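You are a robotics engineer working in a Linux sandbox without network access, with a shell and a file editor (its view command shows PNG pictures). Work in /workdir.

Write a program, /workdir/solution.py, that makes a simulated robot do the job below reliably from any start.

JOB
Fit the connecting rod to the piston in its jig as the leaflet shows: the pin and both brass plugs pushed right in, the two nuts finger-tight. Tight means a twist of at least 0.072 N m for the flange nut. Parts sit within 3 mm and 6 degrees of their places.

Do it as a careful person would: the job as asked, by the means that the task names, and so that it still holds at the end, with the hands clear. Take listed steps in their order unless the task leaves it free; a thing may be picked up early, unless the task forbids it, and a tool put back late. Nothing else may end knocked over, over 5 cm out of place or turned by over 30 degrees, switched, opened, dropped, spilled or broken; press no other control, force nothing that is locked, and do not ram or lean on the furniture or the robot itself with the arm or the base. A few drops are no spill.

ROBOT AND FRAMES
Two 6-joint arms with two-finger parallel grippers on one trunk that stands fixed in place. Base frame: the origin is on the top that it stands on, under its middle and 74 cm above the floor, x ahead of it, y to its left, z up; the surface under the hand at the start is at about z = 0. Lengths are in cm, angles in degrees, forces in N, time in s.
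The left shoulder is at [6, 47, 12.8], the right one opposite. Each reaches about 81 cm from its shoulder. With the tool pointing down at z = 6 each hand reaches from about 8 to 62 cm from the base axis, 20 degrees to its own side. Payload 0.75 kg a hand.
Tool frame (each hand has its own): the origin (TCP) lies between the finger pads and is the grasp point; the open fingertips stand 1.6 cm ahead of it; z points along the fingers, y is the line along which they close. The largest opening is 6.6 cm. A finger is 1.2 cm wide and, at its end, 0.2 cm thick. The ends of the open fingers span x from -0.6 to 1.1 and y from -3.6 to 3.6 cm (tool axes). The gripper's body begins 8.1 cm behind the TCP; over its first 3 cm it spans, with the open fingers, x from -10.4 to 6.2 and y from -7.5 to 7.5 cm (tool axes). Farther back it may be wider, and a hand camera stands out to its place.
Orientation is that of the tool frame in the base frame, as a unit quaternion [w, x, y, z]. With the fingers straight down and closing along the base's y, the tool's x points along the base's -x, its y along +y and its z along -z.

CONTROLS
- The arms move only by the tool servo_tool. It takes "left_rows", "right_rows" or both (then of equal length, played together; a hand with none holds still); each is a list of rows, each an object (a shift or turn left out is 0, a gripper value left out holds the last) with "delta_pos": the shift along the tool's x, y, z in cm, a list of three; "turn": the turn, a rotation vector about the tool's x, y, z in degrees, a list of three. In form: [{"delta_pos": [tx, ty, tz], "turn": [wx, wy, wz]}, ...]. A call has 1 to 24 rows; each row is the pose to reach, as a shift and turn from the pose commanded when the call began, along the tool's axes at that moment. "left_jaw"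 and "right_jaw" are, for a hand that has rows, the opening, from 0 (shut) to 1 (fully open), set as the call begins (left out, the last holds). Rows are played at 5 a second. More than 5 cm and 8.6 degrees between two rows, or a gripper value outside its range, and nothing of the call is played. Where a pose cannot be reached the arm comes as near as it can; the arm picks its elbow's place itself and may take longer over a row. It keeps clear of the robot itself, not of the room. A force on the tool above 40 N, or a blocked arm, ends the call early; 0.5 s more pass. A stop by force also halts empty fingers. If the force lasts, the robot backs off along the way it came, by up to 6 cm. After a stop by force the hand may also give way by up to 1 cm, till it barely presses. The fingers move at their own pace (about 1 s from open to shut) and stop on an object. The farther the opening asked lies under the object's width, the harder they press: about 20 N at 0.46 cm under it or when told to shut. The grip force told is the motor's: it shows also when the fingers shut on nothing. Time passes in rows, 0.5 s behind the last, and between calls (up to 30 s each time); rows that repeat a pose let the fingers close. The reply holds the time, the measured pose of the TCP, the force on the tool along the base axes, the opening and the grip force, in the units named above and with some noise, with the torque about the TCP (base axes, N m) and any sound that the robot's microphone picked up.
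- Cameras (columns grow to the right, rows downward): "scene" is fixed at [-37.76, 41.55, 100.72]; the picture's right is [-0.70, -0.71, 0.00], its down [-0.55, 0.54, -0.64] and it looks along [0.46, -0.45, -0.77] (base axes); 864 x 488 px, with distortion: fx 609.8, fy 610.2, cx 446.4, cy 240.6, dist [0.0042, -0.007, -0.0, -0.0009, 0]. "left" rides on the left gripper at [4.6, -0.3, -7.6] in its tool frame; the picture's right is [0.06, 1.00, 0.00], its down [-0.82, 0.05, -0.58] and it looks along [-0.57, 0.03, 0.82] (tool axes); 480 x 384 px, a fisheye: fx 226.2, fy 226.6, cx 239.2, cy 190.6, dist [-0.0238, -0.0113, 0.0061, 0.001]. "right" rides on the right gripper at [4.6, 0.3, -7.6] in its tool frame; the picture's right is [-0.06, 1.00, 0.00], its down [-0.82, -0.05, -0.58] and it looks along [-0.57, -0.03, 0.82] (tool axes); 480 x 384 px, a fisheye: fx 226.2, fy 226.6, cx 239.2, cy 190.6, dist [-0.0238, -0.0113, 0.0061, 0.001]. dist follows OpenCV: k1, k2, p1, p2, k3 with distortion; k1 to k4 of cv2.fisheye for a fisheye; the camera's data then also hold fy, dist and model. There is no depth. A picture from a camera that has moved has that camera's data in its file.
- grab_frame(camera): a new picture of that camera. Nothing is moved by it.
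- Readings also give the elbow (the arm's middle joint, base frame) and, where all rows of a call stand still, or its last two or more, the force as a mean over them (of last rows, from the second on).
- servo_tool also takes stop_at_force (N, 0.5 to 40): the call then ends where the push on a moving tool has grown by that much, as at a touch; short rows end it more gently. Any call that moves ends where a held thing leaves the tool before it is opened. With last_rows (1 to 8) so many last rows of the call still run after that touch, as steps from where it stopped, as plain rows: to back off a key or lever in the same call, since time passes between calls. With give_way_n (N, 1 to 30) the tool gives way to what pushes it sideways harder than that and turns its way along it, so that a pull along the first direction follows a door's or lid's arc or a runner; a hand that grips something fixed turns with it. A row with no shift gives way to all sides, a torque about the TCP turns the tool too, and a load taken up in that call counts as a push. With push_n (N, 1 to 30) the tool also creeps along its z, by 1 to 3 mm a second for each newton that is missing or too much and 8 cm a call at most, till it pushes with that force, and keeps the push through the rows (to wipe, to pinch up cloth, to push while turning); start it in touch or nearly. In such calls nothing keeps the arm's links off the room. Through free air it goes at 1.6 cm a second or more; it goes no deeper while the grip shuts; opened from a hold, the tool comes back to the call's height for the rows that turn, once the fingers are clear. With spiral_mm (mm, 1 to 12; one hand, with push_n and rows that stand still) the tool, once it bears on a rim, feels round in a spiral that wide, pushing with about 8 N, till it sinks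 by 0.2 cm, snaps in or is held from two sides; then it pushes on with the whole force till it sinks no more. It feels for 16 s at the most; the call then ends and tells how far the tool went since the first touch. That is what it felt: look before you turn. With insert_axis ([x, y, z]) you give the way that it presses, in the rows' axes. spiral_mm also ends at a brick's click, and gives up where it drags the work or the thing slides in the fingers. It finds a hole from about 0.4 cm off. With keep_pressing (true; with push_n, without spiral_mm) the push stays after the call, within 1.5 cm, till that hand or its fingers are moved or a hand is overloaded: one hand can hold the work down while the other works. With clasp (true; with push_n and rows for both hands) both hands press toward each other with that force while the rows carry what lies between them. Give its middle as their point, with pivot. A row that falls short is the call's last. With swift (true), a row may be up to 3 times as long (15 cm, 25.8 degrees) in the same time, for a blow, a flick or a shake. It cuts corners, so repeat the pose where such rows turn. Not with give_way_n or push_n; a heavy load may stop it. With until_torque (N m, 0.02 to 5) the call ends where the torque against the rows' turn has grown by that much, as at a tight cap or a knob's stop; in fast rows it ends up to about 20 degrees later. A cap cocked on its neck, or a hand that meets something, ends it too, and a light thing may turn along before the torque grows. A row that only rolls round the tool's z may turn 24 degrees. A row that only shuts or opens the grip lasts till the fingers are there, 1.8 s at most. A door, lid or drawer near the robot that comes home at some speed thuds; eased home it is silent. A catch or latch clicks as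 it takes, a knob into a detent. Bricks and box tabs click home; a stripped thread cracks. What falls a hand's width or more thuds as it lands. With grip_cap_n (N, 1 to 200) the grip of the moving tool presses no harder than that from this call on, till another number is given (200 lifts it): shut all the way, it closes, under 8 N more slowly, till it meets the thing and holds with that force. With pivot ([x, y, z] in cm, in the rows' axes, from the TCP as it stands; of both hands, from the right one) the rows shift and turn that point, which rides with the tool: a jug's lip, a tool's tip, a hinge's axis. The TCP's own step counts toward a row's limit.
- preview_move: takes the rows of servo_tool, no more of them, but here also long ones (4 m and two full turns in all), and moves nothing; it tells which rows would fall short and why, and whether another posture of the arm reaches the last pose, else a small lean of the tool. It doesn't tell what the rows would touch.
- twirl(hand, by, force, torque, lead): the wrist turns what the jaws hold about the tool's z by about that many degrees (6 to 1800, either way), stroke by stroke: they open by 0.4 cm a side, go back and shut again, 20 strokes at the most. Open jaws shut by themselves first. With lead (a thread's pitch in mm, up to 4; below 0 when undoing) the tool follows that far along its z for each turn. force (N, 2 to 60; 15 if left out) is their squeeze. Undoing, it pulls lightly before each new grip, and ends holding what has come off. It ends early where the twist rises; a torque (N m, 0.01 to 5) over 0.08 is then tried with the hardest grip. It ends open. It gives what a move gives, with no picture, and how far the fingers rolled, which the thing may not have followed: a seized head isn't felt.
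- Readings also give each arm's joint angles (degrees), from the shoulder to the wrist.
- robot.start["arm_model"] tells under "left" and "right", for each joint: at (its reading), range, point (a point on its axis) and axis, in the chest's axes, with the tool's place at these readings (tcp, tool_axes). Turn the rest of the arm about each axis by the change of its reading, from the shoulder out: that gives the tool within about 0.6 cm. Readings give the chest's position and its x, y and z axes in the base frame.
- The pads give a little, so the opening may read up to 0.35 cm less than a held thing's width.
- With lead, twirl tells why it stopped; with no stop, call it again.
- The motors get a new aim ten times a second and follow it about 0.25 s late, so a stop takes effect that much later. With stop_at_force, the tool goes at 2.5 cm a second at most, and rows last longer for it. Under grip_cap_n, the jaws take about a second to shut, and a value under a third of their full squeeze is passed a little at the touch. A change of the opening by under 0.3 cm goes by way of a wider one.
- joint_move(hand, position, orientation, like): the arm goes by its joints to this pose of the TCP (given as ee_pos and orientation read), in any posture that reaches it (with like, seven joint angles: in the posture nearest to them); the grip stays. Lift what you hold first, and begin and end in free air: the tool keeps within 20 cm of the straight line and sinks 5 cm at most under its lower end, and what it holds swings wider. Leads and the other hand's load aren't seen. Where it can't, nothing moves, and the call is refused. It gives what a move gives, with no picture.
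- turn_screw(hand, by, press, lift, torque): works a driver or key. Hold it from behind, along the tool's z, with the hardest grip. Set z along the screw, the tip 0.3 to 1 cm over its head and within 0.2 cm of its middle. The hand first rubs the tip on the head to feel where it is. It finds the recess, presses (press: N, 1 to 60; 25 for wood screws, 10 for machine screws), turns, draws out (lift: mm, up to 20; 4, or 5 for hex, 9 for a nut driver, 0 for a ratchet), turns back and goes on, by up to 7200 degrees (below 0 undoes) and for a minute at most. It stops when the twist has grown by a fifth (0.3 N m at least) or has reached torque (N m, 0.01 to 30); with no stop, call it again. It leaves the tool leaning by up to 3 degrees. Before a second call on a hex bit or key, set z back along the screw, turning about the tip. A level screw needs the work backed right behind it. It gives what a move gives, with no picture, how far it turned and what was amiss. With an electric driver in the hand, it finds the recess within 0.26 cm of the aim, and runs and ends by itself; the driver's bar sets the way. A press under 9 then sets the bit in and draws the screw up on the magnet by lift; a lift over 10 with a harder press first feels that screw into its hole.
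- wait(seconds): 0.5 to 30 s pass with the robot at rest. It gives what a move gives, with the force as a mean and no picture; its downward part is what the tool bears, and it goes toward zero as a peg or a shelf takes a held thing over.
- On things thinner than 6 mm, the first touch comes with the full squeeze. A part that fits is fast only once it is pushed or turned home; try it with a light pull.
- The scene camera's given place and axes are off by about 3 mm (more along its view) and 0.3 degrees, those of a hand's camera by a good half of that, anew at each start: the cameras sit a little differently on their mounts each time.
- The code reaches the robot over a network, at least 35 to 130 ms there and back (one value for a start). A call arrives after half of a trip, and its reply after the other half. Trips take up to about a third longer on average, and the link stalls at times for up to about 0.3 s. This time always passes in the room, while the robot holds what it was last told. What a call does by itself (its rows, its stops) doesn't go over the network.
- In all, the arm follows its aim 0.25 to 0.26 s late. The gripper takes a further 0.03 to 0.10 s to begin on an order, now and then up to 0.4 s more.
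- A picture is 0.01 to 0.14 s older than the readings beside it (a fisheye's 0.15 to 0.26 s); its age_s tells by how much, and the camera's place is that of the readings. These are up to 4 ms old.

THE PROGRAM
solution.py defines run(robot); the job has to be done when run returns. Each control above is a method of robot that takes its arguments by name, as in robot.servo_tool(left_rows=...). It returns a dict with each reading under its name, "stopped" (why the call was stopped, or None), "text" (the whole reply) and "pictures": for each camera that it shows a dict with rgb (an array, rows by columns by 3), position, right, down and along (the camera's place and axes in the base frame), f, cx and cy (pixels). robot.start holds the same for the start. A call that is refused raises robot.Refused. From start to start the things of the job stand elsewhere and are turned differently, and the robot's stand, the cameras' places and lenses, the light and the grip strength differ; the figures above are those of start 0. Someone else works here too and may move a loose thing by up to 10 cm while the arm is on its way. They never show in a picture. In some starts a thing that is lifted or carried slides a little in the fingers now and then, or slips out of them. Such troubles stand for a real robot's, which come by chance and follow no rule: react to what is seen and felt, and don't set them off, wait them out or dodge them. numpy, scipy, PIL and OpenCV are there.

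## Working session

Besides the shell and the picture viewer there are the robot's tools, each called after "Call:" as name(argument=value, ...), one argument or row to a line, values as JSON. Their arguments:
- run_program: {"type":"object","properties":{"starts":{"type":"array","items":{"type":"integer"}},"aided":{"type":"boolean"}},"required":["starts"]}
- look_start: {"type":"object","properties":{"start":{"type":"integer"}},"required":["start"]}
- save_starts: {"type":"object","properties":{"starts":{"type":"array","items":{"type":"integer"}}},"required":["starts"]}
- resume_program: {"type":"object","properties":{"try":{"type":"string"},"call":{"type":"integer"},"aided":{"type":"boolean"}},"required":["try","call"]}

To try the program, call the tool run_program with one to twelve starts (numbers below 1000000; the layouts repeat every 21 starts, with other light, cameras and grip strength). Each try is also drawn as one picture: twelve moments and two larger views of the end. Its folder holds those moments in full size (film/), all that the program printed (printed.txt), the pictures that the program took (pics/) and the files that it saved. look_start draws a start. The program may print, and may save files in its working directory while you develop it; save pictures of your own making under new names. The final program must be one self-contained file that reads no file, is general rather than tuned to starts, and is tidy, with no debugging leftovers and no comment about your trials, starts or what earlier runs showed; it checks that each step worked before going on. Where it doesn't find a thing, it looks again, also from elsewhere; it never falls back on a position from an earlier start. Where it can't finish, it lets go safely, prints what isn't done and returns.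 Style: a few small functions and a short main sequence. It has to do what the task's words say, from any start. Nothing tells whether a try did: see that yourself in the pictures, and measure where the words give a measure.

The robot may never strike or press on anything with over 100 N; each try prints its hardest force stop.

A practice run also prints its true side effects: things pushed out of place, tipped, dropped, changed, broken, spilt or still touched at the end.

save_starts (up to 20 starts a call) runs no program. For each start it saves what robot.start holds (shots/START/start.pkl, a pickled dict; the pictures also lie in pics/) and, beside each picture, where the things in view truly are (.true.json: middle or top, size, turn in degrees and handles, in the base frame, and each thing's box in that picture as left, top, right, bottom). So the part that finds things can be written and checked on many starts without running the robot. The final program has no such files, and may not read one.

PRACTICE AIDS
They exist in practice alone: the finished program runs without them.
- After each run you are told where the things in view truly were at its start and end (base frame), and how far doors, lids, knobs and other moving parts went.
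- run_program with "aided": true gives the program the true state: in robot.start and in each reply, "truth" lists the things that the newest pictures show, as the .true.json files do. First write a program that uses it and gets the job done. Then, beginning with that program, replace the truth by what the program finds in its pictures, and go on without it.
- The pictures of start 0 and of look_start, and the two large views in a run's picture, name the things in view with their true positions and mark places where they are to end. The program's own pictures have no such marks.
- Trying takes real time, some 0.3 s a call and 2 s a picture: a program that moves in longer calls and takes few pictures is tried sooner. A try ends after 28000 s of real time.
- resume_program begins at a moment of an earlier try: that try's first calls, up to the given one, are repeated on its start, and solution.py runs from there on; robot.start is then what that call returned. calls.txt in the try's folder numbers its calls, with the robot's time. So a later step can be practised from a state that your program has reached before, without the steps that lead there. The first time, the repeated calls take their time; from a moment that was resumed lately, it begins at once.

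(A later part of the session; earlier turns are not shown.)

```bash
cd /workdir && cat src/f_bench.py src/g_parts.py
```

```text
# ---------------------------------------------------------------- the bench from above

CELL, LIFT = 0.25, 4.5
GRID = np.stack(np.meshgrid(np.arange(-24, 56, CELL), np.arange(-64, 64, CELL), indexing="ij"), -1)
LEVELS = (0, 0.4, 0.8, 1.2, 1.7, 2.3, 3, 4, 5.5, 7, 9, 11, 13, 15, 18, 21, 24, 27)
BODY = [((6, 47, 0), (6, 47, 18), 10), ((6, -47, 0), (6, -47, 18), 10),
        ((0, 0, 0), (0, 0, 5.1), 5), ((-0.6, 0, 0), (-12, 0, 60), 3.2)]


def around(place, radius):
    return norm(GRID - place[:2], axis=-1) < radius


def cells(points):
    index = np.clip(np.round((points[..., :2] - GRID[0, 0]) / CELL).astype(int), 0, np.array(GRID.shape[:2]) - 1)
    return index[..., 0], index[..., 1]


def disc(radius):
    return cv2.getStructuringElement(cv2.MORPH_ELLIPSE, (2 * round(radius / CELL) + 1,) * 2)


def tops(solids):
    """The height of solids over each cell."""
    heights = np.zeros(GRID.shape[:2], np.float32)
    for solid in solids:
        for face in solid[np.cross(solid[:, 1] - solid[:, 0], solid[:, 2] - solid[:, 0])[:, 2] > 1e-6]:
            i, j = cells(face)
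            patch = heights[i.min():i.max() + 1, j.min():j.max() + 1]
            cover = cv2.fillConvexPoly(np.zeros_like(patch), np.c_[j - j.min(), i - i.min()], face[:, 2].max())
            np.maximum(patch, cover, out=patch)
    return heights


def carve(pictures, ignored=None):
    """For each cell the lowest height through which a picture sees bare bench, or the ignored shape at its pose."""
    heights = np.full(GRID.shape[:2], 28, np.float32)
    for picture in pictures:
        red, blue, _ = cv2.split(picture.tones())
        bare = np.uint8((red + blue < 0.13) & (abs(red - blue) < 0.17))
        if ignored:
            bare |= cv2.dilate(picture.silhouette(*ignored), np.ones((7, 7)))
        bare = cv2.erode(bare, np.ones((3, 3)))
        eye = picture.camera[:3, 3]
        distance = norm(GRID - eye[:2], axis=-1)
        for z in LEVELS:
            todo = np.nonzero((heights > z) & (distance < 1.8 * (eye[2] - z)))
            u, v = picture.pixels(np.insert(GRID[todo], 2, z, 1)).round().astype(int).T
            heights[todo] = np.where(np.pad(bare, 1)[np.clip(v + 1, 0, 385), np.clip(u + 1, 0, 481)], z, heights[todo])
    return heights


def plan_view(pictures, grid):
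    """The tones just above the bench, as the median over the pictures that look down on them."""
    points = np.insert(grid, 2, 0.9, -1)
    stack = np.array([picture.sample(picture.tones(), points) for picture in pictures])
    for tones, picture in zip(stack, pictures):
        eye = picture.camera[:3, 3]
        tones[norm(grid - eye[:2], axis=-1) > 1.1 * eye[2]] = np.nan
    stack.sort(0)
    return np.nan_to_num(np.take_along_axis(stack, np.isfinite(stack).sum(0, keepdims=True) // 2 % len(stack), 0)[0])


def likeness(tones, colour):
    mean, spread = np.float32(colour)
    return np.exp(-0.5 * (((tones - mean) / spread) ** 2).sum(-1))


def patches(tones, grid, size, colour, count):
    """The oblongs of a size that best have a colour and stand out from their surroundings: their scores and poses."""
    step = grid[1, 0, 0] - grid[0, 0, 0]
    radius = int((norm(size) / 2 + 1) / step)
    window = np.moveaxis(np.mgrid[-radius:radius + 1, -radius:radius + 1, 0:1][..., 0], 0, -1) * step

    def mean(image, mask):
        return cv2.filter2D(image, -1, np.float32(mask / mask.sum()))

    scores, yaws, alike = [], range(0, 180, 15), likeness(tones, colour)
    for yaw in yaws:
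        along, across, _ = np.moveaxis(apply(Rz(-yaw), window), -1, 0)
        beyond, beside = abs(along) - size[0] / 2, abs(across) - size[1] / 2
        core, ends, sides = (beyond < -0.1) & (beside < -0.1), abs(beyond - 0.5) < 0.3, abs(beside - 0.5) < 0.3
        strips = [ends & (beside < 0) & (k * along > 0) for k in (1, -1)]
        strips += [sides & (beyond < 0) & (k * across > 0) for k in (1, -1)]
        inner = mean(tones, core)
        contrast = 1 - 1 / (1 + np.array([(mean(tones, s) - inner) ** 2 @ np.float32([100, 100, 8]) for s in strips]))
        scores.append(mean(alike, core) * np.sqrt(contrast[:2].mean(0)) * contrast[2:].min(0))
    best, which, found = np.max(scores, 0), np.argmax(scores, 0), []
    for _ in range(count):
        i = np.unravel_index(best.argmax(), best.shape)
        found.append((best[i], at(*grid[i][:2]) @ Rz(yaws[which[i]])))
        best[norm(grid - grid[i], axis=-1) < 0.8 * size[1]] = 0
    return found


def lattice(x0, x1, y0, y1, z0, z1, step=1.5):
    counts = [int(np.ceil((b - a) / step)) + 1 for a, b in ((x0, x1), (y0, y1), (z0, z1))]
    return np.array(list(product(*map(np.linspace, (x0, y0, z0), (x1, y1, z1), counts))))


HAND_BODY = np.vstack([lattice(-3.5, 2.5, -7.5, 7.5, -10.2, -7.3, 3), lattice(2.5, 6.2, -2, 2, -11.5, -7.8, 2.5),
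                       lattice(-12.5, -7, -3.3, 3.3, -14, -9.7, 3), lattice(-3, 3, -3, 3, -23, -12, 6)])


@lru_cache(maxsize=None)
def finger_points(gap):
    """Points on the edges of the fingers: those of their tips, and the rest."""
    points = Shape(finger_solids(gap), 0.4).points
    return points[points[:, 2] > -1.5], points[points[:, 2] < -1.5][::3]


def hand_points(gap):
    return np.vstack([HAND_BODY, *[points[::2] for points in finger_points(round(gap))]])


class Room:
    """The heights of what stands on the bench, and what it costs to put a hand somewhere among it."""

    def __init__(self, heights, floor=0):
        self.heights, self.floor = heights, floor
        self.near, self.close, self.wide = (cv2.dilate(heights, disc(radius)) for radius in (0.25, 0.75, 1.5))

    def depth(self, points):
        """How deep points reach into things or into the robot itself, with a margin."""
        index, level = cells(points), points[..., 2] - 1.25
        depth = np.maximum(self.close[index] - level, np.clip(self.wide[index] - level, 0, 0.3))
        for a, b, radius in BODY:
            axis = np.subtract(b, a)
            along = np.clip((points - a) @ axis / (axis @ axis), 0, 1)
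            depth = np.maximum(depth, radius - norm(points - a - along[..., None] * axis, axis=-1))
        return depth

    def cost(self, arm, T, points=HAND_BODY):
        """Below 10 is fair for a hand at T."""
        strain = arm.strain(T)
        return strain if strain == np.inf else strain + 10 * np.sqrt(self.depth(apply(T, points)).max())

    def grip_cost(self, arm, T, gap):
        """The cost of reaching down to T with open fingers."""
        tips, rest = (apply(T, points) for points in finger_points(round(gap, 1)))
        cost = np.inf if tips[:, 2].min() < self.floor + 0.05 else self.cost(arm, T)
        if cost < np.inf:
            cost += arm.strain(at(z=LIFT) @ T) + arm.strain(T @ at(z=-LIFT)) + 8 * abs(T[2, 1]) + sum(
                12 * np.clip(heights[cells(points)] - points[:, 2], 0, 1.5).mean() ** 0.5
                for points, heights in ((tips, self.heights), (tips, self.near), (rest, self.near)))
        return cost

    def route(self, arm, end, points):
        """Poses that take some points of the hand and its load clear of everything to a pose."""
        def leg(start, path):
            places = np.array([apply(T, points) for T in [start, *path]])
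            depths = self.depth(np.concatenate([places[1:], (places[1:] + places[:-1]) / 2])).max(1)
            return len(path) + 10 * np.sqrt(depths).sum(), depths.max(), path

        def ways_out(T):
            inward, sideways = unit(arm.shoulder[:2, 3] - T[:2, 3]), unit(T[:2, 1])
            vias = [at(*(inward * back), up) @ T for up, back in product((0, 4, 9, 16, 24), (0, 8, -8))]
            vias += [at(*(sideways * step)) @ T for step in (7, -7)]
            return sorted([leg(T, line(T, via)) for via in vias if arm.strain(via) < 9 or via is vias[0]], key=RANK)

        cost, worst, best = leg(arm.aim, arm.swing(arm.aim, end))
        if worst > 0:
            for (a, d, out), (b, e, back) in product(ways_out(arm.aim), ways_out(end)):
                if a + b + 4 < cost:
                    c, f, across = leg(out[-1], arm.swing(out[-1], back[-1]))
                    if a + b + c < cost:
                        cost, worst, best = a + b + c, max(d, e, f), out + across + back[-2::-1] + [end]
        note("route", len(best), cost - len(best), worst)
        if worst > 1 + max(self.depth(apply(T, points)).max() for T in (arm.aim, end)):
            raise Trouble(f"the {arm.name} arm finds no free way")
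        return best

    def views(self, arm, target, distances, count):
        """Hand poses that look at a target from different sides: their costs and poses."""
        options, points = [], hand_points(OPEN)
        for azimuth, elevation, distance in product(range(0, 360, 20), (55, 70), distances):
            T = view(target, azimuth, elevation, distance)
            ray = np.linspace(target, (T @ arm.mount)[:3, 3], 20)[5:]
            cost = self.cost(arm, T, points) + 10 * (self.heights[cells(ray)] > ray[:, 2]).any()
            options.append([cost + (elevation - 55) / 15 + (distance - distances[0]) / 3, azimuth, T])
        chosen = []
        for _ in range(count):
            cost, azimuth, T = min(options, key=RANK)
            chosen.append((cost, T))
            for option in options:
                option[0] += 16 * max(np.cos(np.radians(option[1] - azimuth)), 0) ** 2
        return sorted(chosen, key=lambda option: arm.joints_for(option[1])[5])


# ---------------------------------------------------------------- the parts

STEEL, DARK = ((0.18, 0.13, 0.03), (0.06, 0.06, 0.24)), ((0.2, 0.11, -0.3), (0.06, 0.06, 0.4))
BRASS, COPPER = ((0.3, -0.42, -0.05), (0.13, 0.24, 0.7)), ((0.53, -0.16, -0.2), (0.14, 0.13, 0.7))
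ORANGE, BEIGE = ((0.78, -0.58, -0.2), (0.15, 0.2, 0.7)), ((0.19, 0.05, 0.1), (0.05, 0.045, 0.4))
GREY = ((0.16, 0.12, -0.1), (0.05, 0.05, 0.35))
HALVES, ROLLS, AROUND = [Rz(0), Rz(180)], [Rx(a) for a in range(0, 360, 20)], range(0, 360, 30)


class Grip:
    """A way to hold a part: the fingertips reach beyond a point and close along the part's y, turned by across."""

    def __init__(self, point, across, lean, width, reach=0.0, cost=0.0):
        self.pose = at(*point) @ Rz(across) @ Ry(180 - lean) @ at(-0.315, 0, reach - 1.6)
        self.width, self.cost = width, cost


@dataclass(eq=False)
class Part:
    name: str
    shape: Shape
    colour: tuple
    size: tuple     # of the patch that it makes from above
    lays: list      # its poses on the bench: those it can be used from, then those that need one turn more each
    turns: list     # the turns that leave it as it is
    grips: list     # for fitting it
    spare: list     # for laying it elsewhere


ROD = Part("connecting rod", Shape(rod_solids()), DARK, (12, 2), [[at(z=0.95) @ Ry(90) @ at(z=4)]], HALVES,
           [Grip((0, 0, -2.3), 90, 0, 1.9), Grip((0, 0, -3.1), 90, 0, 1.9, cost=1),
            Grip((0, 0, -5.8), 0, 45, 1.3, 0.9, cost=8)], [])
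PIN = Part("pin", spindle((0.44, -2), (0.71, -2), (0.815, -1.89), (0.815, 1.89), (0.71, 2), (0.44, 2), (0.44, -2), ends=False),
           STEEL, (4, 1.6), [[at(z=0.8)]], [half @ roll for half in HALVES for roll in ROLLS],
           [Grip((-1, 0, -0.32), 0, 40, 1.55), Grip((-1.05, 0, -0.38), 0, 31, 1.55, cost=1)],
           [Grip((0, 0, 0), 0, lean, 1.55, 0.4) for lean in (0, 25)])
PLUG = Part("plug", spindle((0.64, -1), (0.8, -0.83), (0.8, -0.22), (0.42, -0.22), (0.42, 1)),
            BRASS, (1.6, 1.4), [[at(z=0.68) @ Ry(20), at(z=0.8)], [at(z=1) @ Ry(-90)]], ROLLS,
            [Grip((-0.8, 0, -0.6), 0, 40, 1.5), Grip((-0.88, 0, -0.55), 0, 31, 1.5, cost=1)],
            [Grip((-0.57, 0, 0), 0, lean + 20, 1.5, 0.35) for lean in AROUND]
            + [Grip((-0.5, 0, 0), 0, lean, 1.5, 0.05, cost=3) for lean in range(-150, -29, 10)])
SHELL = Part("rod shell", Shape(moved(Ry(90), [arc(1.4, 1.55, -0.95, 0.95, -90, 90)]), 0.15), COPPER, (2.6, 1.9),
             [[at(z=1.55), at(z=1.55) @ Rx(60) @ at(y=-0.4)], [Rx(180), at(z=0.95) @ Ry(90) @ at(z=0.8)]], HALVES,
             [Grip((0, side * 0.85, -1.25), 90, lean, 1.85, cost=abs(lean) / 8) for side in (1, -1) for lean in (0, 15, -15)],
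             [Grip((0, 0, -1.4), 90, lean, 1.85, 0.4) for lean in AROUND])
MANDREL = Part("mandrel", spindle((1.7, -1.4), (1.7, -1.15), (1.4, -1.15), (1.4, 1.15), (1.7, 1.15), (1.7, 1.4)),
               ORANGE, (3.1, 2.8), [[at(z=1.7)], [at(z=1.4) @ Ry(90)]], PIN.turns,
               [Grip((0, 0, -0.6), 90, 0, 2.75)], [Grip((0, 0, 0), 0, lean, 3.35, 0.7) for lean in (45, -45)])
CAP = Part("rod cap", Shape(cap_solids(), 0.2), DARK, (6.6, 1.9), [[at()]], HALVES,
           [Grip((0, 0, 1), 90, lean, 1.85, cost=abs(lean) / 8) for lean in (0, 20, -20)],
           [Grip((0, 0, 1), 90, lean, 1.85) for lean in (40, -40)])
NUT = Part("nut", Shape([lathe([(0.84, 0), (0.84, 0.13)]), lathe([(0.75, 0.13), (0.75, 1)], 6),
                         lathe([(0.43, -0.01), (0.43, 1.01)], 12)], 0.15), BRASS, (1.6, 1.4),
           [[at(), at(z=0.25) @ Ry(15)], [at(z=0.72) @ Ry(95) @ at(z=-0.5) @ Rz(30)], [at(z=1) @ Rx(180)]],
           [Rz(a) for a in range(0, 360, 60)], [Grip((-0.2, 0, 0.3), 0, 0, 1.3)],
           [Grip((0, 0, 0.35), 0, lean, 1.3, cost=1) for lean in (20, -20)]
           + [Grip((0, 0, 0.1), across, lean, 1.6, 0.3, cost=3) for across in (0, 90) for lean in range(45, 316, 15)])


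def colour_share(pictures, part, T):
    """How well the part's silhouette at T is filled with its colour, and set off by it from its surroundings."""
    shares = []
    for picture in pictures:
        inside, alike = picture.silhouette(part.shape, T), likeness(picture.tones(), part.colour)
        rim = cv2.dilate(inside, np.ones((9, 9))) - cv2.dilate(inside, np.ones((3, 3)))
        within, beside = (alike[(mask > 0) & np.isfinite(alike)] for mask in (inside, rim))
        shares.append(within.sum() / (len(within) + 2 * beside.sum() + 1))
    return np.mean(shares)


def match(pictures, part, poses, shifts, spread, count=1, others=(), axes=at()):
    """The best fit of a part from some poses and shifts: its merit and its pose."""
    fits = [fit(pictures, part.shape, T, spread, (4, 3, 2, 2), others, axes)
            for T in search(pictures, part.shape, poses, shifts, others)[:count]]
    return max([(score * np.sqrt(colour_share(pictures, part, T)), T) for T, score, _ in fits], key=RANK)


def tilts(part, T, angle):
    """A part's pose, and that pose tilted in eight directions."""
    middle = at(*apply(T, part.shape.points.mean(0)))
    return [T] + [middle @ Rz(way) @ Ry(angle) @ Rz(-way) @ inv(middle) @ T for way in range(0, 360, 45)]


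def recognise(pictures, part, place):
    """How a part would have to lie near a place to look as it does in the pictures: the merit and the pose."""
    shifts, level = lattice(-1.1, 1.1, -1.1, 1.1, -0.1, 1.5, 0.1), [0.3, 0.3, 0.3, 0.5, 0.5, 10]
    flat = max([match(pictures, part, [at(*place[:2]) @ Rz(yaw) @ lay for yaw in range(0, 360, 20)], shifts, level, 2)
                for lay in sum(part.lays, [])], key=RANK)
    merit, T = match(pictures, part, tilts(part, flat[1], 20), lattice(*[-0.4, 0.4] * 3, 0.1), [0.3] * 3 + [10] * 3, 3)
    return max(flat, (0.9 * merit, T), key=RANK)
```

```bash
cd /workdir && cat src/h_station.py src/i_finding.py
```

```text
# ---------------------------------------------------------------- the work station

FEET = (((0, 0), 6, 4), ((6, 47), 12, 1.5), ((6, -47), 12, 1.5), ((-7, 47), 9, 8), ((-7, -47), 9, 8))
JIG_VIEWS = ((90, 45, 34), (125, 55, 30), (60, 60, 29), (90, 68, 27), (105, 50, 29), (75, 50, 29))


class Station:
    """Both arms and what they have seen."""

    def __init__(self, robot):
        self.arms, self.refused = [Arm(robot, "left"), Arm(robot, "right")], robot.Refused
        self.room, self.busy, self.surveys = Room(tops([])), None, 0
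        self.pictures, self.known, self.leads, self.load = [], {}, [], None

    def go(self, arm, T, gap=None, hold=0):
        """Take an arm to T, the other one being out of its way."""
        if self.busy not in (None, arm):
            self.park(self.busy)
        self.busy = arm
        points = [hand_points(arm.gap), self.load.points if self.load else hand_points(gap or 0)]
        try:
            path = [arm.aim, *self.room.route(arm, T, np.vstack(points))]
            arm.follow(path[1:] + [T] * hold, gap)
        except Trouble:
            arm.shunned.append(T)
            raise
        arm.trail.append(path)

    def park(self, arm):
        """Take an arm aside; where no way leads there, it first goes back the way that it came."""
        try:
            self.go(arm, at(26, 47 * arm.side, 33) @ DOWN)
        except Trouble:
            if not arm.trail:
                raise
            arm.follow(arm.trail.pop()[::-1])
            self.park(arm)
        self.busy, arm.trail = None, []

    def look(self, arm, T):
        self.go(arm, T, OPEN, hold=2)
        return arm.look()

    def survey(self):
        """Look over the whole bench, each time from somewhat other places."""
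        turn = (0, 25, -25)[self.surveys % 3]
        self.surveys += 1
        self.pictures = [self.look(arm, at(x, y * arm.side, 31) @ Rz(turn) @ DOWN @ Ry(lean)) for arm in self.arms
                         for x, y, lean in ((24, 40, 0), (27, 22, 0), (17, 15, 0), (6, 23, 12))]

    def map(self):
        """Turn the survey into a view from above and the heights of all things."""
        heights = carve(self.pictures)
        rim = cv2.convexHull(cv2.findNonZero(np.uint8(heights == 0)))
        self.bench = cv2.erode(cv2.fillConvexPoly(np.zeros_like(heights), rim, 1), disc(1), borderValue=0) > 0
        heights *= self.bench
        for foot, radius, height in FEET:
            heights[around(foot, radius)] = np.minimum(heights, height)[around(foot, radius)]
            self.bench &= ~around(foot, radius - 1) | (heights == 0)
        self.bench &= heights < 28
        self.plan = plan_view(self.pictures, GRID) * self.bench[..., None]
        self.carved = heights
        self.set_known()

    def set_known(self, **solids):
        """Put the exact heights of known things in the place of the carved ones."""
        self.known.update(solids)
        self.exact = tops(sum(self.known.values(), []))
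        near = cv2.dilate(self.exact, disc(1.5)) > 0
        self.heights = np.where(self.exact > 0, self.exact, np.minimum(self.carved, np.where(near, 3.5, 28)))
        self.room = Room(np.maximum(self.heights, 2))

    def room_about(self, pictures, part, T):
        """What close pictures show to stand round a part."""
        seen = carve(pictures, (part.shape, T))
        self.carved = np.minimum(self.carved, np.maximum(seen, 2))
        self.set_known()
        near = around(T[:3, 3], 8) & (self.exact == 0)
        return Room(np.where(near, np.minimum(seen, np.maximum(self.heights, 3.5)), self.heights),
                    apply(T, part.shape.points)[:, 2].min())

    def others(self, part):
        """The known solids that may hide a part."""
        return [solid for name, solids in self.known.items() if name != part.name for solid in solids]

    def forget(self, part, T):
        """Strike a part that has been taken off the map."""
        self.plan[cv2.dilate(tops(moved(at(z=1) @ T, part.shape.solids)), disc(1)) > 0] = 0
        self.leads = [lead for lead in self.leads if norm(lead[1][:2] - T[:2, 3]) > 2]

    def calibrate(self):
        """Find the jig, and by it the errors of both arms."""
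        for arm in self.arms:
            arm.mount = find_mount([picture for picture in self.pictures if picture.arm is arm])
        self.map()
        guesses = [T @ Rz(yaw) for _, T in patches(self.plan, GRID, (13.2, 13.2), BEIGE, 3) for yaw in range(0, 180, 15)]
        self.calibration = None
        for arm, overview in zip(self.arms, self.pictures[2::4]):
            rough = sight([overview], JIG, guesses, 4)[0]
            rough = at(*rough[:2, 3]) @ Rz(heading(rough[:, 0]) % 180)
            self.calibration = self.calibration or Calibration(self.arms, rough)
            poses = [view([*rough[:2, 3], 9], -azimuth * arm.side, *rest) for azimuth, *rest in JIG_VIEWS]
            for T in [T for T in poses if self.room.cost(arm, T, hand_points(OPEN)) < 10][:4]:
                self.pictures.append(self.look(arm, T))
                self.calibration.add(self.pictures[-1], *sight(self.pictures[-1:], JIG, [rough], 1))
        self.jig = self.calibration.refine(self.pictures)
        self.known["jig"] = moved(self.jig, JIG.solids)
        self.map()

    def find_holder(self):
        """Gives the pose that the rod has in its holder."""
        fits = []
        for _, T in patches(self.plan, GRID, (9.6, 9), GREY, 3):
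            pictures = sorted(self.pictures, key=lambda picture: norm(picture.pixels(T[:3, 3]) - picture.centre))[:3]
            fits.append(sight(pictures, HOLDER, [T @ at(z=13) @ Rz(yaw) for yaw in range(0, 180, 15)], 3, [1, 1, 0.1, 0.3, 0.3, 5]))
        note("holder", [(score, six(T)) for T, score, _ in fits])
        T = max(fits, key=itemgetter(1))[0]
        self.set_known(holder=moved(T, HOLDER.solids), **{ROD.name: moved(T, ROD.shape.solids)})
        return T

    def inspect(self, target, distances, count=3):
        """Pictures of a target from several sides, by the arm that gets there best."""
        views = {arm: self.room.views(arm, target, distances, count) for arm in self.arms}
        arm = min(self.arms, key=lambda arm: sum(min(cost, 30) for cost, _ in views[arm]) - 3 * (arm is self.busy))
        note("views", arm.name, np.array([cost for cost, _ in views[arm]]))
        pictures = []
        for cost, T in views[arm]:
            with suppress(Trouble):
                pictures += [self.look(arm, T)] if cost < 25 else []
        return pictures


# ---------------------------------------------------------------- finding parts

RIVALS = {PLUG: NUT, NUT: PLUG}
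DOUBTFUL, SURE = 0.17, 0.26


def stripes(pictures, T):
    """How far the shading of a pin at T runs along it, as that of a polished cylinder does (0 to 1)."""
    sums = np.zeros(2)
    for picture in pictures:
        ends = picture.pixels(apply(T, [(-1.5, 0, 0), (1.5, 0, 0)]))
        inside = cv2.erode(picture.silhouette(PIN.shape, T), np.ones((7, 7))) > 0
        (c, s), (gx, gy) = unit(ends[1] - ends[0]), (g[inside] for g in picture.gradients())
        sums += norm(gx * s - gy * c, axis=1).sum(), (norm(gx * c + gy * s, axis=1) + 0.5).sum()
    return min(sums[0] / (4 * sums[1] + 1), 1)


def spot(station, pictures, part, place):
    """The likeliest part of a kind within 12 cm of a place: its merit and its pose."""
    i, j = cells(place)
    grid, best = GRID[max(i - 48, 0):i + 48, max(j - 48, 0):j + 48], (0, None)
    for score, patch in patches(plan_view(pictures, grid), grid, part.size, part.colour, 24 if part is PIN else 4):
        if best[0] < SURE and score > 0.12:
            merit, T = recognise(pictures, part, patch[:3, 3])
            merit *= np.sqrt(stripes(pictures, T)) if part is PIN else 1
            rival = recognise(pictures, RIVALS[part], patch[:3, 3])[0] if part in RIVALS else 0
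            note("spot", part.name, score, merit, rival, six(T))
            if rival > max(merit, DOUBTFUL):
                station.leads.append((RIVALS[part], T[:3, 3]))
            else:
                best = max(best, (merit, T), key=RANK)
    return best


def locate(station, part):
    """The pose of a loose part and close pictures of it. The bench is surveyed anew where it is not found."""
    for attempt in range(3):
        if attempt:
            station.survey()
            station.map()
        leads = [place for kind, place in station.leads[::-1] if kind is part]
        station.leads = [lead for lead in station.leads if lead[0] is not part]
        best = (DOUBTFUL, None, None)
        for place in leads[:2] + [T[:3, 3] for _, T in patches(station.plan, GRID, part.size, part.colour, 4)]:
            if best[0] < SURE and all(norm(place[:2] - other[:2]) > 1.5 for _, other in station.leads):
                note("look for", part.name, place)
                pictures = station.inspect([*place[:2], 1], (17, 22, 28))
                if len(pictures) > 1:
                    best = max(best, (*spot(station, pictures, part, place), pictures), key=RANK)
        if best[2]:
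            return best[1:]
    raise Lost(f"the {part.name} is not to be found")


def examine(station, part, T):
    """Look at a part that should be about at T among the known things: its merit, its pose and the pictures."""
    pictures = station.inspect(T[:3, 3], (17, 22, 28), 2)
    if not pictures:
        raise Trouble(f"there is no view of the {part.name}")
    merit, found = match(pictures, part, tilts(part, T, 12), lattice(*[-0.8, 0.8] * 3, 0.1), [0.3] * 3 + [8] * 3, 3,
                         station.others(part))
    note("examine", part.name, merit, six(inv(T) @ found))
    return merit, found, pictures
```

```bash
cd /workdir && cat src/j_handling.py src/k_steps.py
```

```text
# ---------------------------------------------------------------- choosing a grip

UP, TIP, PLAY, STEEPEST = np.array([0, 0, 1.0]), np.array([0.315, 0, 1.6]), 0.9, -0.47


@dataclass
class Seat:
    """Where a part is to go along a way. It is free, and it is let go, so far short of there."""
    pose: np.ndarray
    way: np.ndarray
    free: float
    release: float
    slack: float = 0.25     # by which it may stop short of that
    cost: float = 0
    roll: float = None      # that the wrist should have there
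    on_bench: bool = False

    def short(self, distance):
        return at(*(-distance * self.way)) @ self.pose


def bench_seat(T):
    return Seat(T, -UP, 2, 0.1, np.inf, on_bench=True)


def best_seat(station, arm, hold, seats):
    """The seat that an arm serves best with the tool at hold in the part's frame, and the cost of it."""
    def cost(seat):
        tool = seat.short(seat.release) @ hold
        twist = 0 if seat.roll is None else abs(arm.joints_for(tool)[5] - seat.roll) / 30
        return seat.cost + twist + station.room.cost(arm, tool) + arm.strain(seat.short(seat.free + 1) @ hold)
    return min([(cost(seat), seat) for seat in seats], key=RANK)


def grips_at(room, arms, part, T, grips):
    """The ways to take a part that lies at T, the cheapest first: cost, arm, grip and tool pose."""
    tools = [(grip, T @ turn @ grip.pose) for grip, turn in product(grips, part.turns)]
    options = [(grip.cost + room.grip_cost(arm, tool, grip.width + PLAY), arm, grip, tool)
               for grip, tool in tools if tool[2, 2] < STEEPEST for arm in arms]
    return sorted([option for option in options if option[0] < np.inf], key=RANK)


def direct_grip(station, room, part, T, seat_costs):
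    """The cheapest grip with which a part at T goes to its seat."""
    options = [(cost + seat_costs[arm, grip], arm, grip, tool)
               for (arm, grip), onward in seat_costs.items() if onward < np.inf
               for cost, _, _, tool in grips_at(room, [arm], part, T, [grip])]
    return min(options, key=RANK, default=(np.inf,))


def free_places(station, part):
    """Poses on bare bench, the nearest to the jig first."""
    bare = cv2.erode(np.uint8(station.bench & (station.heights < 0.5) & ~around(np.zeros(2), 11)), disc(part.size[0] / 2 + 2.5))
    places = sorted(GRID[::14, ::14][bare[::14, ::14] > 0], key=lambda place: norm((place - station.jig[:2, 3]) * [1, 2]))
    return [at(*place) @ Rz(yaw) for place in places[:24] for yaw in AROUND]


def detour(station, part, picks, seat_costs, limit):
    """The cheapest of some picks that lays a part on the bench such that it can be fitted from there, and that seat."""
    room, places, onward = Room(station.heights), free_places(station, part), {}
    best = (limit, None, None)
    for pick, (rank, lays) in product(picks, enumerate(part.lays)):
        cost, arm, grip, _ = pick
        for (k, lay), turn in product(enumerate(lays), part.turns):
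            for n, place in enumerate(places if (lay @ turn @ grip.pose)[2, 2] < STEEPEST else []):
                if cost + 40 * rank + 2 > best[0]:
                    break
                total = cost + 40 * rank + room.grip_cost(arm, at(z=0.1) @ place @ lay @ turn @ grip.pose, grip.width + PLAY)
                if rank == 0 and total < best[0]:
                    if (n, k) not in onward:
                        onward[n, k] = direct_grip(station, room, part, place @ lays[0], seat_costs)[0]
                    total += onward[n, k]
                if total < best[0]:
                    best = (total, pick, bench_seat(place @ lay @ turn))
    return best


def choose(station, room, part, T, seats):
    """The arm, grip and tool pose with which to take a part, and its seats: its own, or one on the bench first."""
    seat_costs = {(arm, grip): best_seat(station, arm, grip.pose, seats)[0] for arm, grip in product(station.arms, part.grips)}
    cost, *direct = direct_grip(station, room, part, T, seat_costs)
    picks = grips_at(room, station.arms, part, T, part.spare + part.grips)
    least = min(seat_costs.values())
    total, pick, seat = detour(station, part, picks, {key: c - least for key, c in seat_costs.items()}, min(cost - least - 10, 150))
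    note("choose", part.name, "direct", cost, "seat", least, "detour", total, pick and (pick[0], pick[1].name, six(seat.pose)))
    if pick:
        return *pick[1:], [seat]
    if not direct:
        raise Trouble(f"the {part.name} is out of reach")
    return *direct, seats


# ---------------------------------------------------------------- taking and placing

class Load:
    """A part in a hand."""

    def __init__(self, arm, part, grip, pose):
        self.arm, self.part, self.grip, self.pose = arm, part, grip, pose

    @property
    def points(self):
        return apply(self.pose, self.part.shape.points[::4])

    def measure(self):
        """See how the part really sits between the fingers, where it may have slid. Gives the picture."""
        picture = self.arm.look()
        if self.arm.gap < 0.7:
            raise Trouble(f"the {self.part.name} has slipped out")
        tool, shape = picture.tool, self.part.shape
        poses = [tool @ at(*TIP) @ Ry(angle) @ at(*-TIP) @ self.pose for angle in range(-18, 19, 2)]
        slid = search([picture], shape, poses, lattice(-0.5, 0.5, 0, 0, -0.3, 0.8, 0.05) @ tool[:3, :3].T)[:3]
        fits = [fit([picture], shape, T, [0.1, 0.02, 0.1, 0.3, 2, 0.5], (4, 3, 2, 2, 2), axes=tool)[:2]
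                for T in [tool @ self.pose, *slid]]
        T, score = max([(fits[0][0], 1.15 * fits[0][1]), *fits[1:]], key=itemgetter(1))
        note("in hand", self.part.name, self.arm.gap, np.array([[s, *six(at(*-TIP) @ inv(tool) @ F @ inv(self.pose) @ at(*TIP))[::2]] for F, s in fits[:2]]).ravel(), T is fits[0][0])
        if score > 0.2:
            self.pose = inv(tool) @ T
        return picture


def take(station, part, T, arm, grip, tool):
    """Take a part that was seen at T, with a last look from just above it."""
    station.leads.append((part, T[:3, 3]))
    station.go(arm, tool @ at(z=-LIFT), grip.width + PLAY, hold=2)
    merit, seen = match([arm.look()], part, [at(z=z) @ T for z in (0, -0.3, 0.3)], lattice(-1.2, 1.2, -1.2, 1.2, 0, 0, 0.05),
                        [0.3, 0.3, 0.1, 1, 1, 4], 2, station.others(part))
    note("last look", part.name, merit, seen[:3, 3] - T[:3, 3], six(seen @ inv(T))[3:])
    if merit < 0.12:
        raise Trouble(f"the {part.name} is no longer there")
    aim, way = seen @ inv(T) @ tool, tool[:3, 2]
    arm.settle(aim @ at(z=-2.5), TIP, way, 0.1, 4)
    arm.advance(aim, TIP, way, 0.6)
    if norm(apply(aim, TIP) - apply(arm.tool, TIP)) < 0.45:
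        arm.grip(0)
    miss = six(at(*-TIP) @ inv(arm.tool) @ aim @ at(*TIP))
    note("gripped", part.name, arm.gap, miss)
    if abs(arm.gap - grip.width) > 0.35:
        arm.shunned.append(tool)
        let_go(station, arm, grip.width + PLAY)
        raise Trouble(f"the {part.name} was not gripped well")
    station.load = Load(arm, part, grip, at(*TIP) @ pose(miss * [1, 0, 1, 0, 1, 0]) @ at(*-TIP) @ inv(grip.pose))
    station.set_known(**{part.name: []})
    station.forget(part, T)
    arm.move(at(z=LIFT + 1) @ arm.aim, 1.5, 2)
    station.load.measure()


def let_go(station, arm, gap):
    arm.grip(gap)
    station.load = None
    arm.move(arm.aim @ at(z=-LIFT), 1.5, 2)


def jig_offset(station, picture, bore):
    """The small correction of poses by which the jig lies where a picture shows it; for the bore, the piston's turn too."""
    load, jig = station.load, station.jig
    others = station.known[ROD.name] + (moved(picture.tool @ load.pose, load.part.shape.solids) if load else [])
    starts = [jig, *search([picture], JIG, [jig], lattice(*[-0.6, 0.6] * 3, 0.18), others)]
    T, score, _ = max([fit([picture], JIG, T, [1, 1, 1, 0.15, 0.15, 0.15], (6, 4, 3, 2, 2), others) for T in starts], key=itemgetter(1))
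    note("jig offset", score, apply(T @ inv(jig), picture.tool[:3, 3]) - picture.tool[:3, 3])
    if bore:
        turned = search([picture], PISTON, [T @ Rz(yaw) for yaw in range(-6, 7)], np.zeros((1, 3)), others)[0]
        turned, sure, _ = fit([picture], PISTON, turned, [0.005] * 3 + [0.02, 0.02, 2], (2, 2), others)
        note("piston", sure, six(inv(T) @ turned)[5])
        T = turned if sure > 0.3 else T
    return T @ inv(jig) if score > 0.35 else at()


def insert(station, seats):
    """Bring the load to the best of some seats, trying a little to each side where it meets a rim.

    Gives that seat, and the pose that the part has reached.
    """
    load, arm = station.load, station.load.arm
    cost, seat = best_seat(station, arm, inv(load.pose), seats)
    way = seat.way @ seat.pose[:3, :3]
    nose = way * (load.part.shape.points @ way).max()
    for attempt, offset in enumerate([(0, 0), (0, 0), (0.13, 0), (-0.13, 0), (0, 0.1), (0, -0.1)]):
        if best_seat(station, arm, inv(load.pose), [seat])[0] > min(cost + 8, 60):
            raise Trouble(f"the {load.part.name} is not held so that it can be fitted")
        if attempt == 0:
            station.go(arm, seat.short(seat.free + 1.5) @ inv(load.pose))
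        arm.move(seat.short(seat.free + 0.5) @ inv(load.pose), 1, 2)
        picture = load.measure()
        sideways = picture.tool[:3, 1]
        shift = at(*(offset[0] * np.cross(sideways, seat.way) + offset[1] * sideways))
        shift = shift if seat.on_bench else shift @ jig_offset(station, picture, seat.way[2] == 0)
        point, goal = apply(load.pose, nose), shift @ seat.short(seat.release)
        arm.settle(shift @ seat.short(seat.free) @ inv(load.pose), point, seat.way, 0.3 if seat.on_bench else 0.06, 6)
        start = arm.aim
        missing = arm.advance(goal @ inv(load.pose), point, seat.way)
        note("inserted", load.part.name, missing, offset)
        if missing < seat.slack:
            return seat, at(*(-missing * seat.way)) @ goal
        arm.move(at(*-seat.way) @ start, 1)
    raise Trouble(f"the {load.part.name} does not go in")


def lay_aside(station):
    """Lay what a hand holds on the bench."""
    load = station.load
    if load.arm.gap > 0.7:
        insert(station, [bench_seat(place @ lay @ turn) for place in free_places(station, load.part)[::5]
                         for lays in load.part.lays for lay in lays for turn in load.part.turns
                         if (lay @ turn @ inv(load.pose))[2, 2] < STEEPEST])
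    station.leads.append((load.part, load.arm.tool[:3, 3]))
    let_go(station, load.arm, load.grip.width + PLAY)


# ---------------------------------------------------------------- the steps

SHROUD = apply(at(z=BORE) @ Ry(90), tube(0.84, 2.5, -2.85, 2.85))


def install(station, part, seats, finish, source=None):
    """Find a part, bring it to one of its seats and finish it there, over again until that has worked.

    The source is a pose at which to look first. Gives the seat.
    """
    for _ in range(10):
        try:
            if station.load:
                lay_aside(station)
            merit, T, pictures = (0, None, None) if source is None else examine(station, part, source)
            if merit < DOUBTFUL:
                source = None
                station.set_known(**{part.name: []})
                T, pictures = locate(station, part)
            arm, grip, tool, goals = choose(station, station.room_about(pictures, part, T), part, T, seats)
            take(station, part, T, arm, grip, tool)
            seat, reached = insert(station, goals)
            if seat.on_bench:
                station.leads.append((part, seat.pose[:3, 3]))
                let_go(station, arm, grip.width + PLAY)
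            else:
                source = seat.pose if seat.way[2] else None
                station.leads.append((part, seat.short(seat.free)[:3, 3]))
                finish(station, part, seat, reached)
                station.forget(part, seat.short(seat.free))
                return seat
        except (Trouble, station.refused) as trouble:
            note("TROUBLE", part.name, trouble)
    raise Lost(f"the {part.name} could not be fitted")


def drop_in(station, part, seat, _):
    """Let a part go and see that it sits in its place."""
    let_go(station, station.load.arm, station.load.grip.width + PLAY)
    merit, T, _ = examine(station, part, seat.pose)
    miss = six(inv(seat.pose) @ T)
    if merit > 0.12:
        station.set_known(**{part.name: moved(T, part.shape.solids)})
    if merit < 0.12 or norm(miss[:3]) > 0.4 or norm(miss[4:]) > 8:
        raise Trouble(f"the {part.name} does not sit right")


def push_in(depth):
    """Let a part go in the bore and push it on with the shut fingertips, until its end is so far from the middle."""
    def finish(station, part, seat, reached):
        arm, tail = station.load.arm, part.shape.points[:, 0].min()
        axis = at(*station.jig[:2, 3], BORE) @ Rz(heading(seat.way))
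        end = apply(reached, (tail, 0, 0))
        let_go(station, arm, 2.6)
        for _ in range(3):
            bore = jig_offset(station, arm.look(), True) @ axis
            tool = bore @ at(-depth, 0, -0.3) @ Ry(140) @ at(0.17, 0, -1.6)
            arm.grip(0)
            arm.settle(at(*((apply(inv(bore), end)[0] + depth - 0.7) * seat.way)) @ tool, TIP, seat.way, 0.1, 4)
            start = arm.aim
            missing = arm.advance(tool, TIP, seat.way)
            arm.move(start, 1)
            let_go(station, arm, OPEN)
            picture = arm.look()
            bore = jig_offset(station, picture, True) @ axis
            merit, T = match([picture], part, [bore @ at(-depth - tail)], np.outer(np.linspace(-2, 0.8, 57), seat.way),
                             [0.2, 0.02, 0.02, 0.1, 0.1, 0.1], 1, [apply(bore @ at(z=-BORE), SHROUD)], bore)
            end = apply(T, (tail, 0, 0))
            note("pushed", part.name, missing, merit, apply(inv(bore), end))
            if missing < 0.3:
                return
        raise Lost(f"the {part.name} sticks in the bore")
    return finish


def bore_seats(jig, centre, sides, *distances):
    poses = [(jig @ Rz(side) @ at(centre, 0, BORE) @ Rx(roll), roll) for side in sides for roll in (0, 20, -20, 40, -40)]
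    return [Seat(T, jig[:3, 0] * round(T[:3, 0] @ jig[:3, 0]), *distances, cost=abs(roll) / 8) for T, roll in poses]


def top_seats(T, *distances, turns=HALVES, roll=None):
    return [Seat(T @ turn, -UP, *distances, roll=roll) for turn in turns]


def big_end(station):
    """Where the big end of the rod stands now."""
    merit, T, _ = examine(station, ROD, station.jig @ at(z=SPLIT))
    if merit < 0.12:
        raise Lost("the rod is no longer in the jig")
    station.set_known(**{ROD.name: moved(T, ROD.shape.solids)})
    return at(*T[:2, 3], SPLIT) @ Rz(heading(T[:, 0]))


def hover(arm, target):
    """Bring the fingertips to a height and about over a point."""
    for _ in range(5):
        miss = target - apply(arm.tool, (0, 0, 1.6))
        note("hover", miss)
        if abs(miss[2]) < 0.12 and norm(miss[:2]) < 0.25:
            break
        arm.move(at(*(miss * [0.5, 0.5, 0.8])) @ arm.aim, 0.5)


def run_down(arm, foot, height):
    """Turn the held nut stroke by stroke, from a height over its foot, till it stops. Gives the height that is left."""
    while True:
        start = arm.joints[5]
        stopped = arm.roll(125 - start, until_torque=0.07)
        height -= PITCH * (arm.joints[5] - start) / 360
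        note("stroke", start, arm.joints[5] - start, stopped, height, apply(arm.tool, (0, 0, 1.6)) - foot, arm.gap)
        slipped = arm.gap < 0.9
        arm.grip(2.4)
        if slipped or height < (0.3 if stopped else -0.3) or abs(arm.joints[5] - start) < 10:
            return height
        arm.roll(-60 * ((arm.joints[5] + 135) // 60))
        hover(arm, foot + UP * (max(height, 0) + 0.45))
        arm.grip(0)


def tighten(arm, foot):
    """Take the nut in the middle of the pads and turn it about its axis. Tells whether it has held against that."""
    arm.move(at(z=2) @ arm.aim, 1)
    tool = at(*(foot + 0.42 * UP)) @ Rz(heading(arm.tool[:, 0]) + 180 + 60 * (arm.joints[5] > 60)) @ DOWN @ at(*-TIP)
    arm.move(at(z=2) @ tool)
    arm.settle(at(z=1) @ tool, TIP, -UP, 0.1, 3)
    arm.advance(tool, TIP, -UP)
    arm.grip(0)
    start, gap, before = arm.joints[5], arm.gap, arm.reply[arm.name + "_torque"]
    stopped = arm.follow([arm.aim @ at(*TIP) @ Rz(angle) @ at(*-TIP) for angle in np.linspace(1.5, 33, 22)], until_torque=0.11)
    note("tightened", stopped, arm.joints[5] - start, gap, arm.gap, before, arm.reply[arm.name + "_torque"])
    return 0.9 < gap < 1.6 and (stopped or arm.gap > gap + 0.08)


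def screw_on(station, part, seat, reached):
    """Run a nut down its stud and tighten it."""
    arm, station.load = station.load.arm, None
    foot, height = np.r_[apply(arm.tool, (0.115, 0, 1.6))[:2], reached[2, 3] - seat.release], seat.release
    for _ in range(6):
        height = run_down(arm, foot, height)
        if tighten(arm, foot):
            break
    let_go(station, arm, 2.6)
    merit, T, _ = examine(station, part, seat.pose @ Rz(heading(arm.tool[:, 0]) - heading(seat.pose[:, 0])))


def assemble(station):
    station.survey()
    station.calibrate()
    jig = station.jig
    install(station, ROD, top_seats(jig @ at(z=SPLIT), 4.3, 0.05), drop_in, station.find_holder())
    pin = install(station, PIN, bore_seats(jig, 0, (0, 180), 5.7, 2.35, 1), push_in(2.45))
    side = 180 * (pin.way @ jig[:3, 0] < 0)
    install(station, PLUG, bore_seats(jig, -1.8, [side], 2.8, 0.85), push_in(2.7))
    install(station, PLUG, bore_seats(jig, -1.8, [side + 180], 2.8, 0.85), push_in(2.82))
    for part, *distances in ((SHELL, 2.2, 0.5), (MANDREL, 2.6, 0.05), (CAP, 4, 0.8)):
        install(station, part, top_seats(big_end(station), *distances), drop_in)
    for y in (STUD_Y, -STUD_Y):
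        stud = big_end(station) @ at(0, y, CAP_HEIGHT)
        install(station, NUT, top_seats(stud, 1.7, 0.75, 0.2, turns=[Rz(a) for a in AROUND], roll=-115), screw_on)


def run(robot):
    station = Station(robot)
    try:
        assemble(station)
    except (Trouble, Lost) as trouble:
        print("Not finished:", trouble)
    with suppress(Trouble, robot.Refused):
        if station.load:
            lay_aside(station)
        if station.busy:
            station.park(station.busy)
```

```bash
cd /workdir && cat dev.py lg.sh kv.py ed.py build.py v.py sheet.py; ls; ls runs | tail -20
```

```text
import sys; sys.path.insert(0,'/workdir')
import os; os.environ['OMP_NUM_THREADS']=os.environ['OPENBLAS_NUM_THREADS']='1'
import asm,pickle,time,traceback
from asm import *
np.set_printoptions(precision=2,suppress=True,linewidth=250)
NAMES={'connecting rod':'connecting rod','pin':'gudgeon pin','plug':'pin plug','rod shell':'rod shell','mandrel':'setting mandrel','rod cap':'rod cap','nut':'flange nut'}
class Log:
    """wraps the robot: counts calls, logs to log.txt"""
    def __init__(s,robot,first=0):
        s.r=robot; s.start=robot.start; s.n=first; s.f=open('log.txt','w',buffering=1); s.Refused=robot.Refused; s.t=0; s.truth={}; s.fresh={}; s.station=None; s.npic=0; s.keep=[]; s.shots=[]; s.kf=open('keep.pkl','wb')
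        asm.note=s.note; s.see(robot.start)
    def note(s,*a):
        a=list(a)
        if a[0] in('in hand','examine','last look','pushed','believed') and s.fresh:
            a+=['TRUE',s.tell(NAMES[a[1]])]
            if a[0]=='pushed': a+=[s.tell('gudgeon pin'),s.tell('piston')]
        if a[0]=='jig offset' and s.station.load and s.fresh:
            l=s.station.load; m=apply(l.arm.tool@l.pose,(l.part.shape.points.max(0)+l.part.shape.points.min(0))/2)+s.offset()-a[2]
            t=[t['centre'] for t in s.fresh.get(NAMES[l.part.name],[])]
            if t: a+=['ERR',min([m-x for x in t],key=norm)]
        if a[0]=='piston': a+=[s.tell('piston')]
        if a[0] in('in hand','pushed','examine','last look'): s.keep.append((s.n,a[0],a[1],s.shots[-(2 if a[0]=='examine' else 1):],s.station.load and s.station.load.pose,s.fresh)); pickle.dump(s.keep[-1],s.kf); s.keep.pop(); s.kf.flush()
        print(f'[{s.n} {s.t:.0f}s]',*[round(float(x),2) if isinstance(x,(float,np.floating)) else x for x in a],file=s.f)
    def offset(s): return np.r_[np.array(s.truth['piston'][0]['centre'][:2])-s.station.jig[:2,3],0]
    def tell(s,n): return [(t['centre'],t['yaw'],t['tilt']) for t in s.fresh.get(n,[])]
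    def see(s,r):
        if r.get('truth'):
            d={}
            for t in r['truth']: d.setdefault(t['name'],[]).append(t)
            s.truth.update(d); s.fresh=d
    def __getattr__(s,k):
        if k.startswith('__'): raise AttributeError(k)
        def call(**kw):
            s.n+=1
            try: r=getattr(s.r,k)(**kw)
            except s.Refused as e: s.note('!! REFUSED',str(e)[:300]); raise
            s.t=r.get('time_s',s.t); s.see(r)
            if k=='grab_frame' and s.station and kw['camera']!='scene':
                a=s.station.arms[kw['camera']=='right']; s.shots=s.shots[-2:]+[(a.name,a.joints,a.gap,r['pictures'][a.name])]
            if k!='grab_frame':
                ex=[l[:200] for l in r['text'].split('\n') if not l.strip().startswith(('left_','right_','chest','time_s','stops so')) and 'joints allow' not in l]
                ex=[l for l in ex if 'stops so far' not in l]
                if ex or r['stopped']: s.note('!!',k,ex)
            return r
        return call
    def show(s,*names):
        s.fresh={}; s.grab_frame(camera='scene')
        for n in names: s.note('TRUTH',n,s.tell(n))
def state(a): return f"{a.name} p{a.tool[:3,3]} aim{a.aim[:3,3]-a.tool[:3,3]} gap {a.gap} grip {a.reply[a.name+'_grip_force']} F{a.reply.get(a.name+'_mean force',a.reply[a.name+'_force'])} T{a.reply[a.name+'_torque']}"
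def drive(robot,resume=None):
    """Runs asm.run with logging and a checkpoint after each part; resume=(run folder, number of parts done)"""
    log=Log(robot); done=[]; install=asm.install; init=Station.__init__; old=None
    if resume:
        n,old,olddone=pickle.load(open(f'/workdir/runs/{resume[0]}/cp{resume[1]}.pkl','rb')); log.n=n
    def new_init(st,r):
        init(st,r); log.station=st
        if old:
            st.__dict__.update({k:v for k,v in old.__dict__.items() if k!='refused'}); st.set_known(); st.leads=[]
            for a in st.arms: a.robot=r
    Station.__init__=new_init
    if old:
        real={k:getattr(Station,k) for k in('survey','calibrate','find_holder')}
        for k in real: setattr(Station,k,lambda st:old.holder_pose)
    def checkpoint(st):
        keep=st.refused,st.room; st.refused=st.room=None
        for a in st.arms: a.robot=None
        pickle.dump((log.n,st,done),open(f'cp{len(done)}.pkl','wb')); st.refused,st.room=keep
        for a in st.arms: a.robot=log
        log.note('CHECKPOINT',len(done),'cpu',time.process_time())
    def new_install(st,part,*a,**k):
        if old and len(done)<len(olddone): done.append(olddone[len(done)]); return done[-1]
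        if old:
            for key,f in real.items(): setattr(Station,key,f)
        if not done: st.holder_pose=a[2] if len(a)>2 else None; log.note('cal',[x.error for x in st.arms],six(st.jig)); checkpoint(st)
        log.note('=== STEP',part.name); T=install(st,part,*a,**k); done.append(T); checkpoint(st); return T
    asm.install=new_install
    big=asm.big_end
    asm.big_end=lambda st: st.jig if old and len(done)<len(olddone) else big(st)
    try: asm.run(log)
    except BaseException: log.note('CRASH',traceback.format_exc()); raise
    log.note('END')
#!/bin/bash
# lg.sh RUN [extra filter] : compact log
grep -vE "sighting|route [0-9]+ 0.0 0.0|spot pin [0-9.]+ 0\.[01][0-9]? 0 |look for|views [a-z]+ \[[0-9. ]{0,16}\]|settle|holder|advance|hover${2:+|$2}" runs/$1/log.txt | cut -c1-${W:-220} | sed -E 's/ +/ /g; s/connecting rod/rod/'
"""kv.py RUN kind name [first last] : sheet of kept pictures"""
import pickle,sys,cv2,numpy as np
def kept(run):
    out=[]; f=open(f'/workdir/runs/{run}/keep.pkl','rb')
    while True:
        try: out.append(pickle.load(f))
        except EOFError: return out
def sub(f,a,b):
    import glob
    f=glob.glob(f'/workdir/src/{f}_*.py')[0]
    s=open(f).read(); assert s.count(a)>=1,(f,a); open(f,'w').write(s.replace(a,b,1))
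import glob
src=''.join(open(f).read() for f in sorted(glob.glob('/workdir/src/[a-z]_*.py')))
open('/workdir/asm.py','w').write(src.rstrip()+'\n')
print(len(src.splitlines()),'lines')
import glob,sys
from sheet import sheet
run,pat,n=sys.argv[1],sys.argv[2],sys.argv[3]
f=sorted(glob.glob(f'runs/{run}*/pics/*{pat}.png')); f=[x for x in f if 'scene' not in x or pat=='scene']
f=eval('f['+n+']')
if len(sys.argv)>4: sheet(f,'tmp/a.png',4,2,True,[120,40,360,260])
else: sheet(f,'tmp/a.png',4,1,True)
import cv2,glob,numpy as np,sys
def sheet(files,out,cols=3,scale=1.5,flip=True,crop=None):
    ims=[]
    for x in files:
        im=cv2.imread(x) if isinstance(x,str) else x
        if crop: im=im[crop[1]:crop[3],crop[0]:crop[2]]
        if flip: im=im[::-1,::-1]
        im=cv2.resize(np.ascontiguousarray(im),None,fx=scale,fy=scale,interpolation=cv2.INTER_CUBIC)
        if isinstance(x,str): cv2.putText(im,x.split('/')[-1][:-4],(5,18),0,0.6,(0,255,255),1)
        ims.append(im)
    h=max(i.shape[0] for i in ims); w=max(i.shape[1] for i in ims)
    ims=[cv2.copyMakeBorder(i,0,h-i.shape[0],0,w-i.shape[1],0) for i in ims]
    while len(ims)%cols: ims.append(np.zeros_like(ims[0]))
    cv2.imwrite(out,np.vstack([np.hstack(ims[i:i+cols]) for i in range(0,len(ims),cols)]))
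__pycache__
an1.py
an2.py
an3.py
an4.py
asm.py
build.py
cam.py
dev.py
ed.py
fit_finger.py
fit_jig.py
fit_parts.py
geo.py
kin.py
kv.py
lg.sh
lib0.py
offline.py
pics
prep13.py
runs
shapefit.py
sheet.py
shots
solution.py
src
start0
t1.py
t_cal.py
t_cal2.py
t_cal3.py
t_col.py
t_col2.py
t_dim.py
t_hand.py
t_hand2.py
t_hand3.py
t_hand4.py
t_jig.py
t_map.py
t_pin.py
t_plan.py
t_rec.py
t_rec_show.py
t_spot.py
tmp
truth.pkl
v.py
025_start27
025_start28
025_start29
025_start30
026_start31
026_start32
026_start33
026_start34
026_start35
026_start36
026_start37
026_start38
026_start39
026_start40
027_start3
027_start6
027_start9
028_start3
028_start6
028_start9
```

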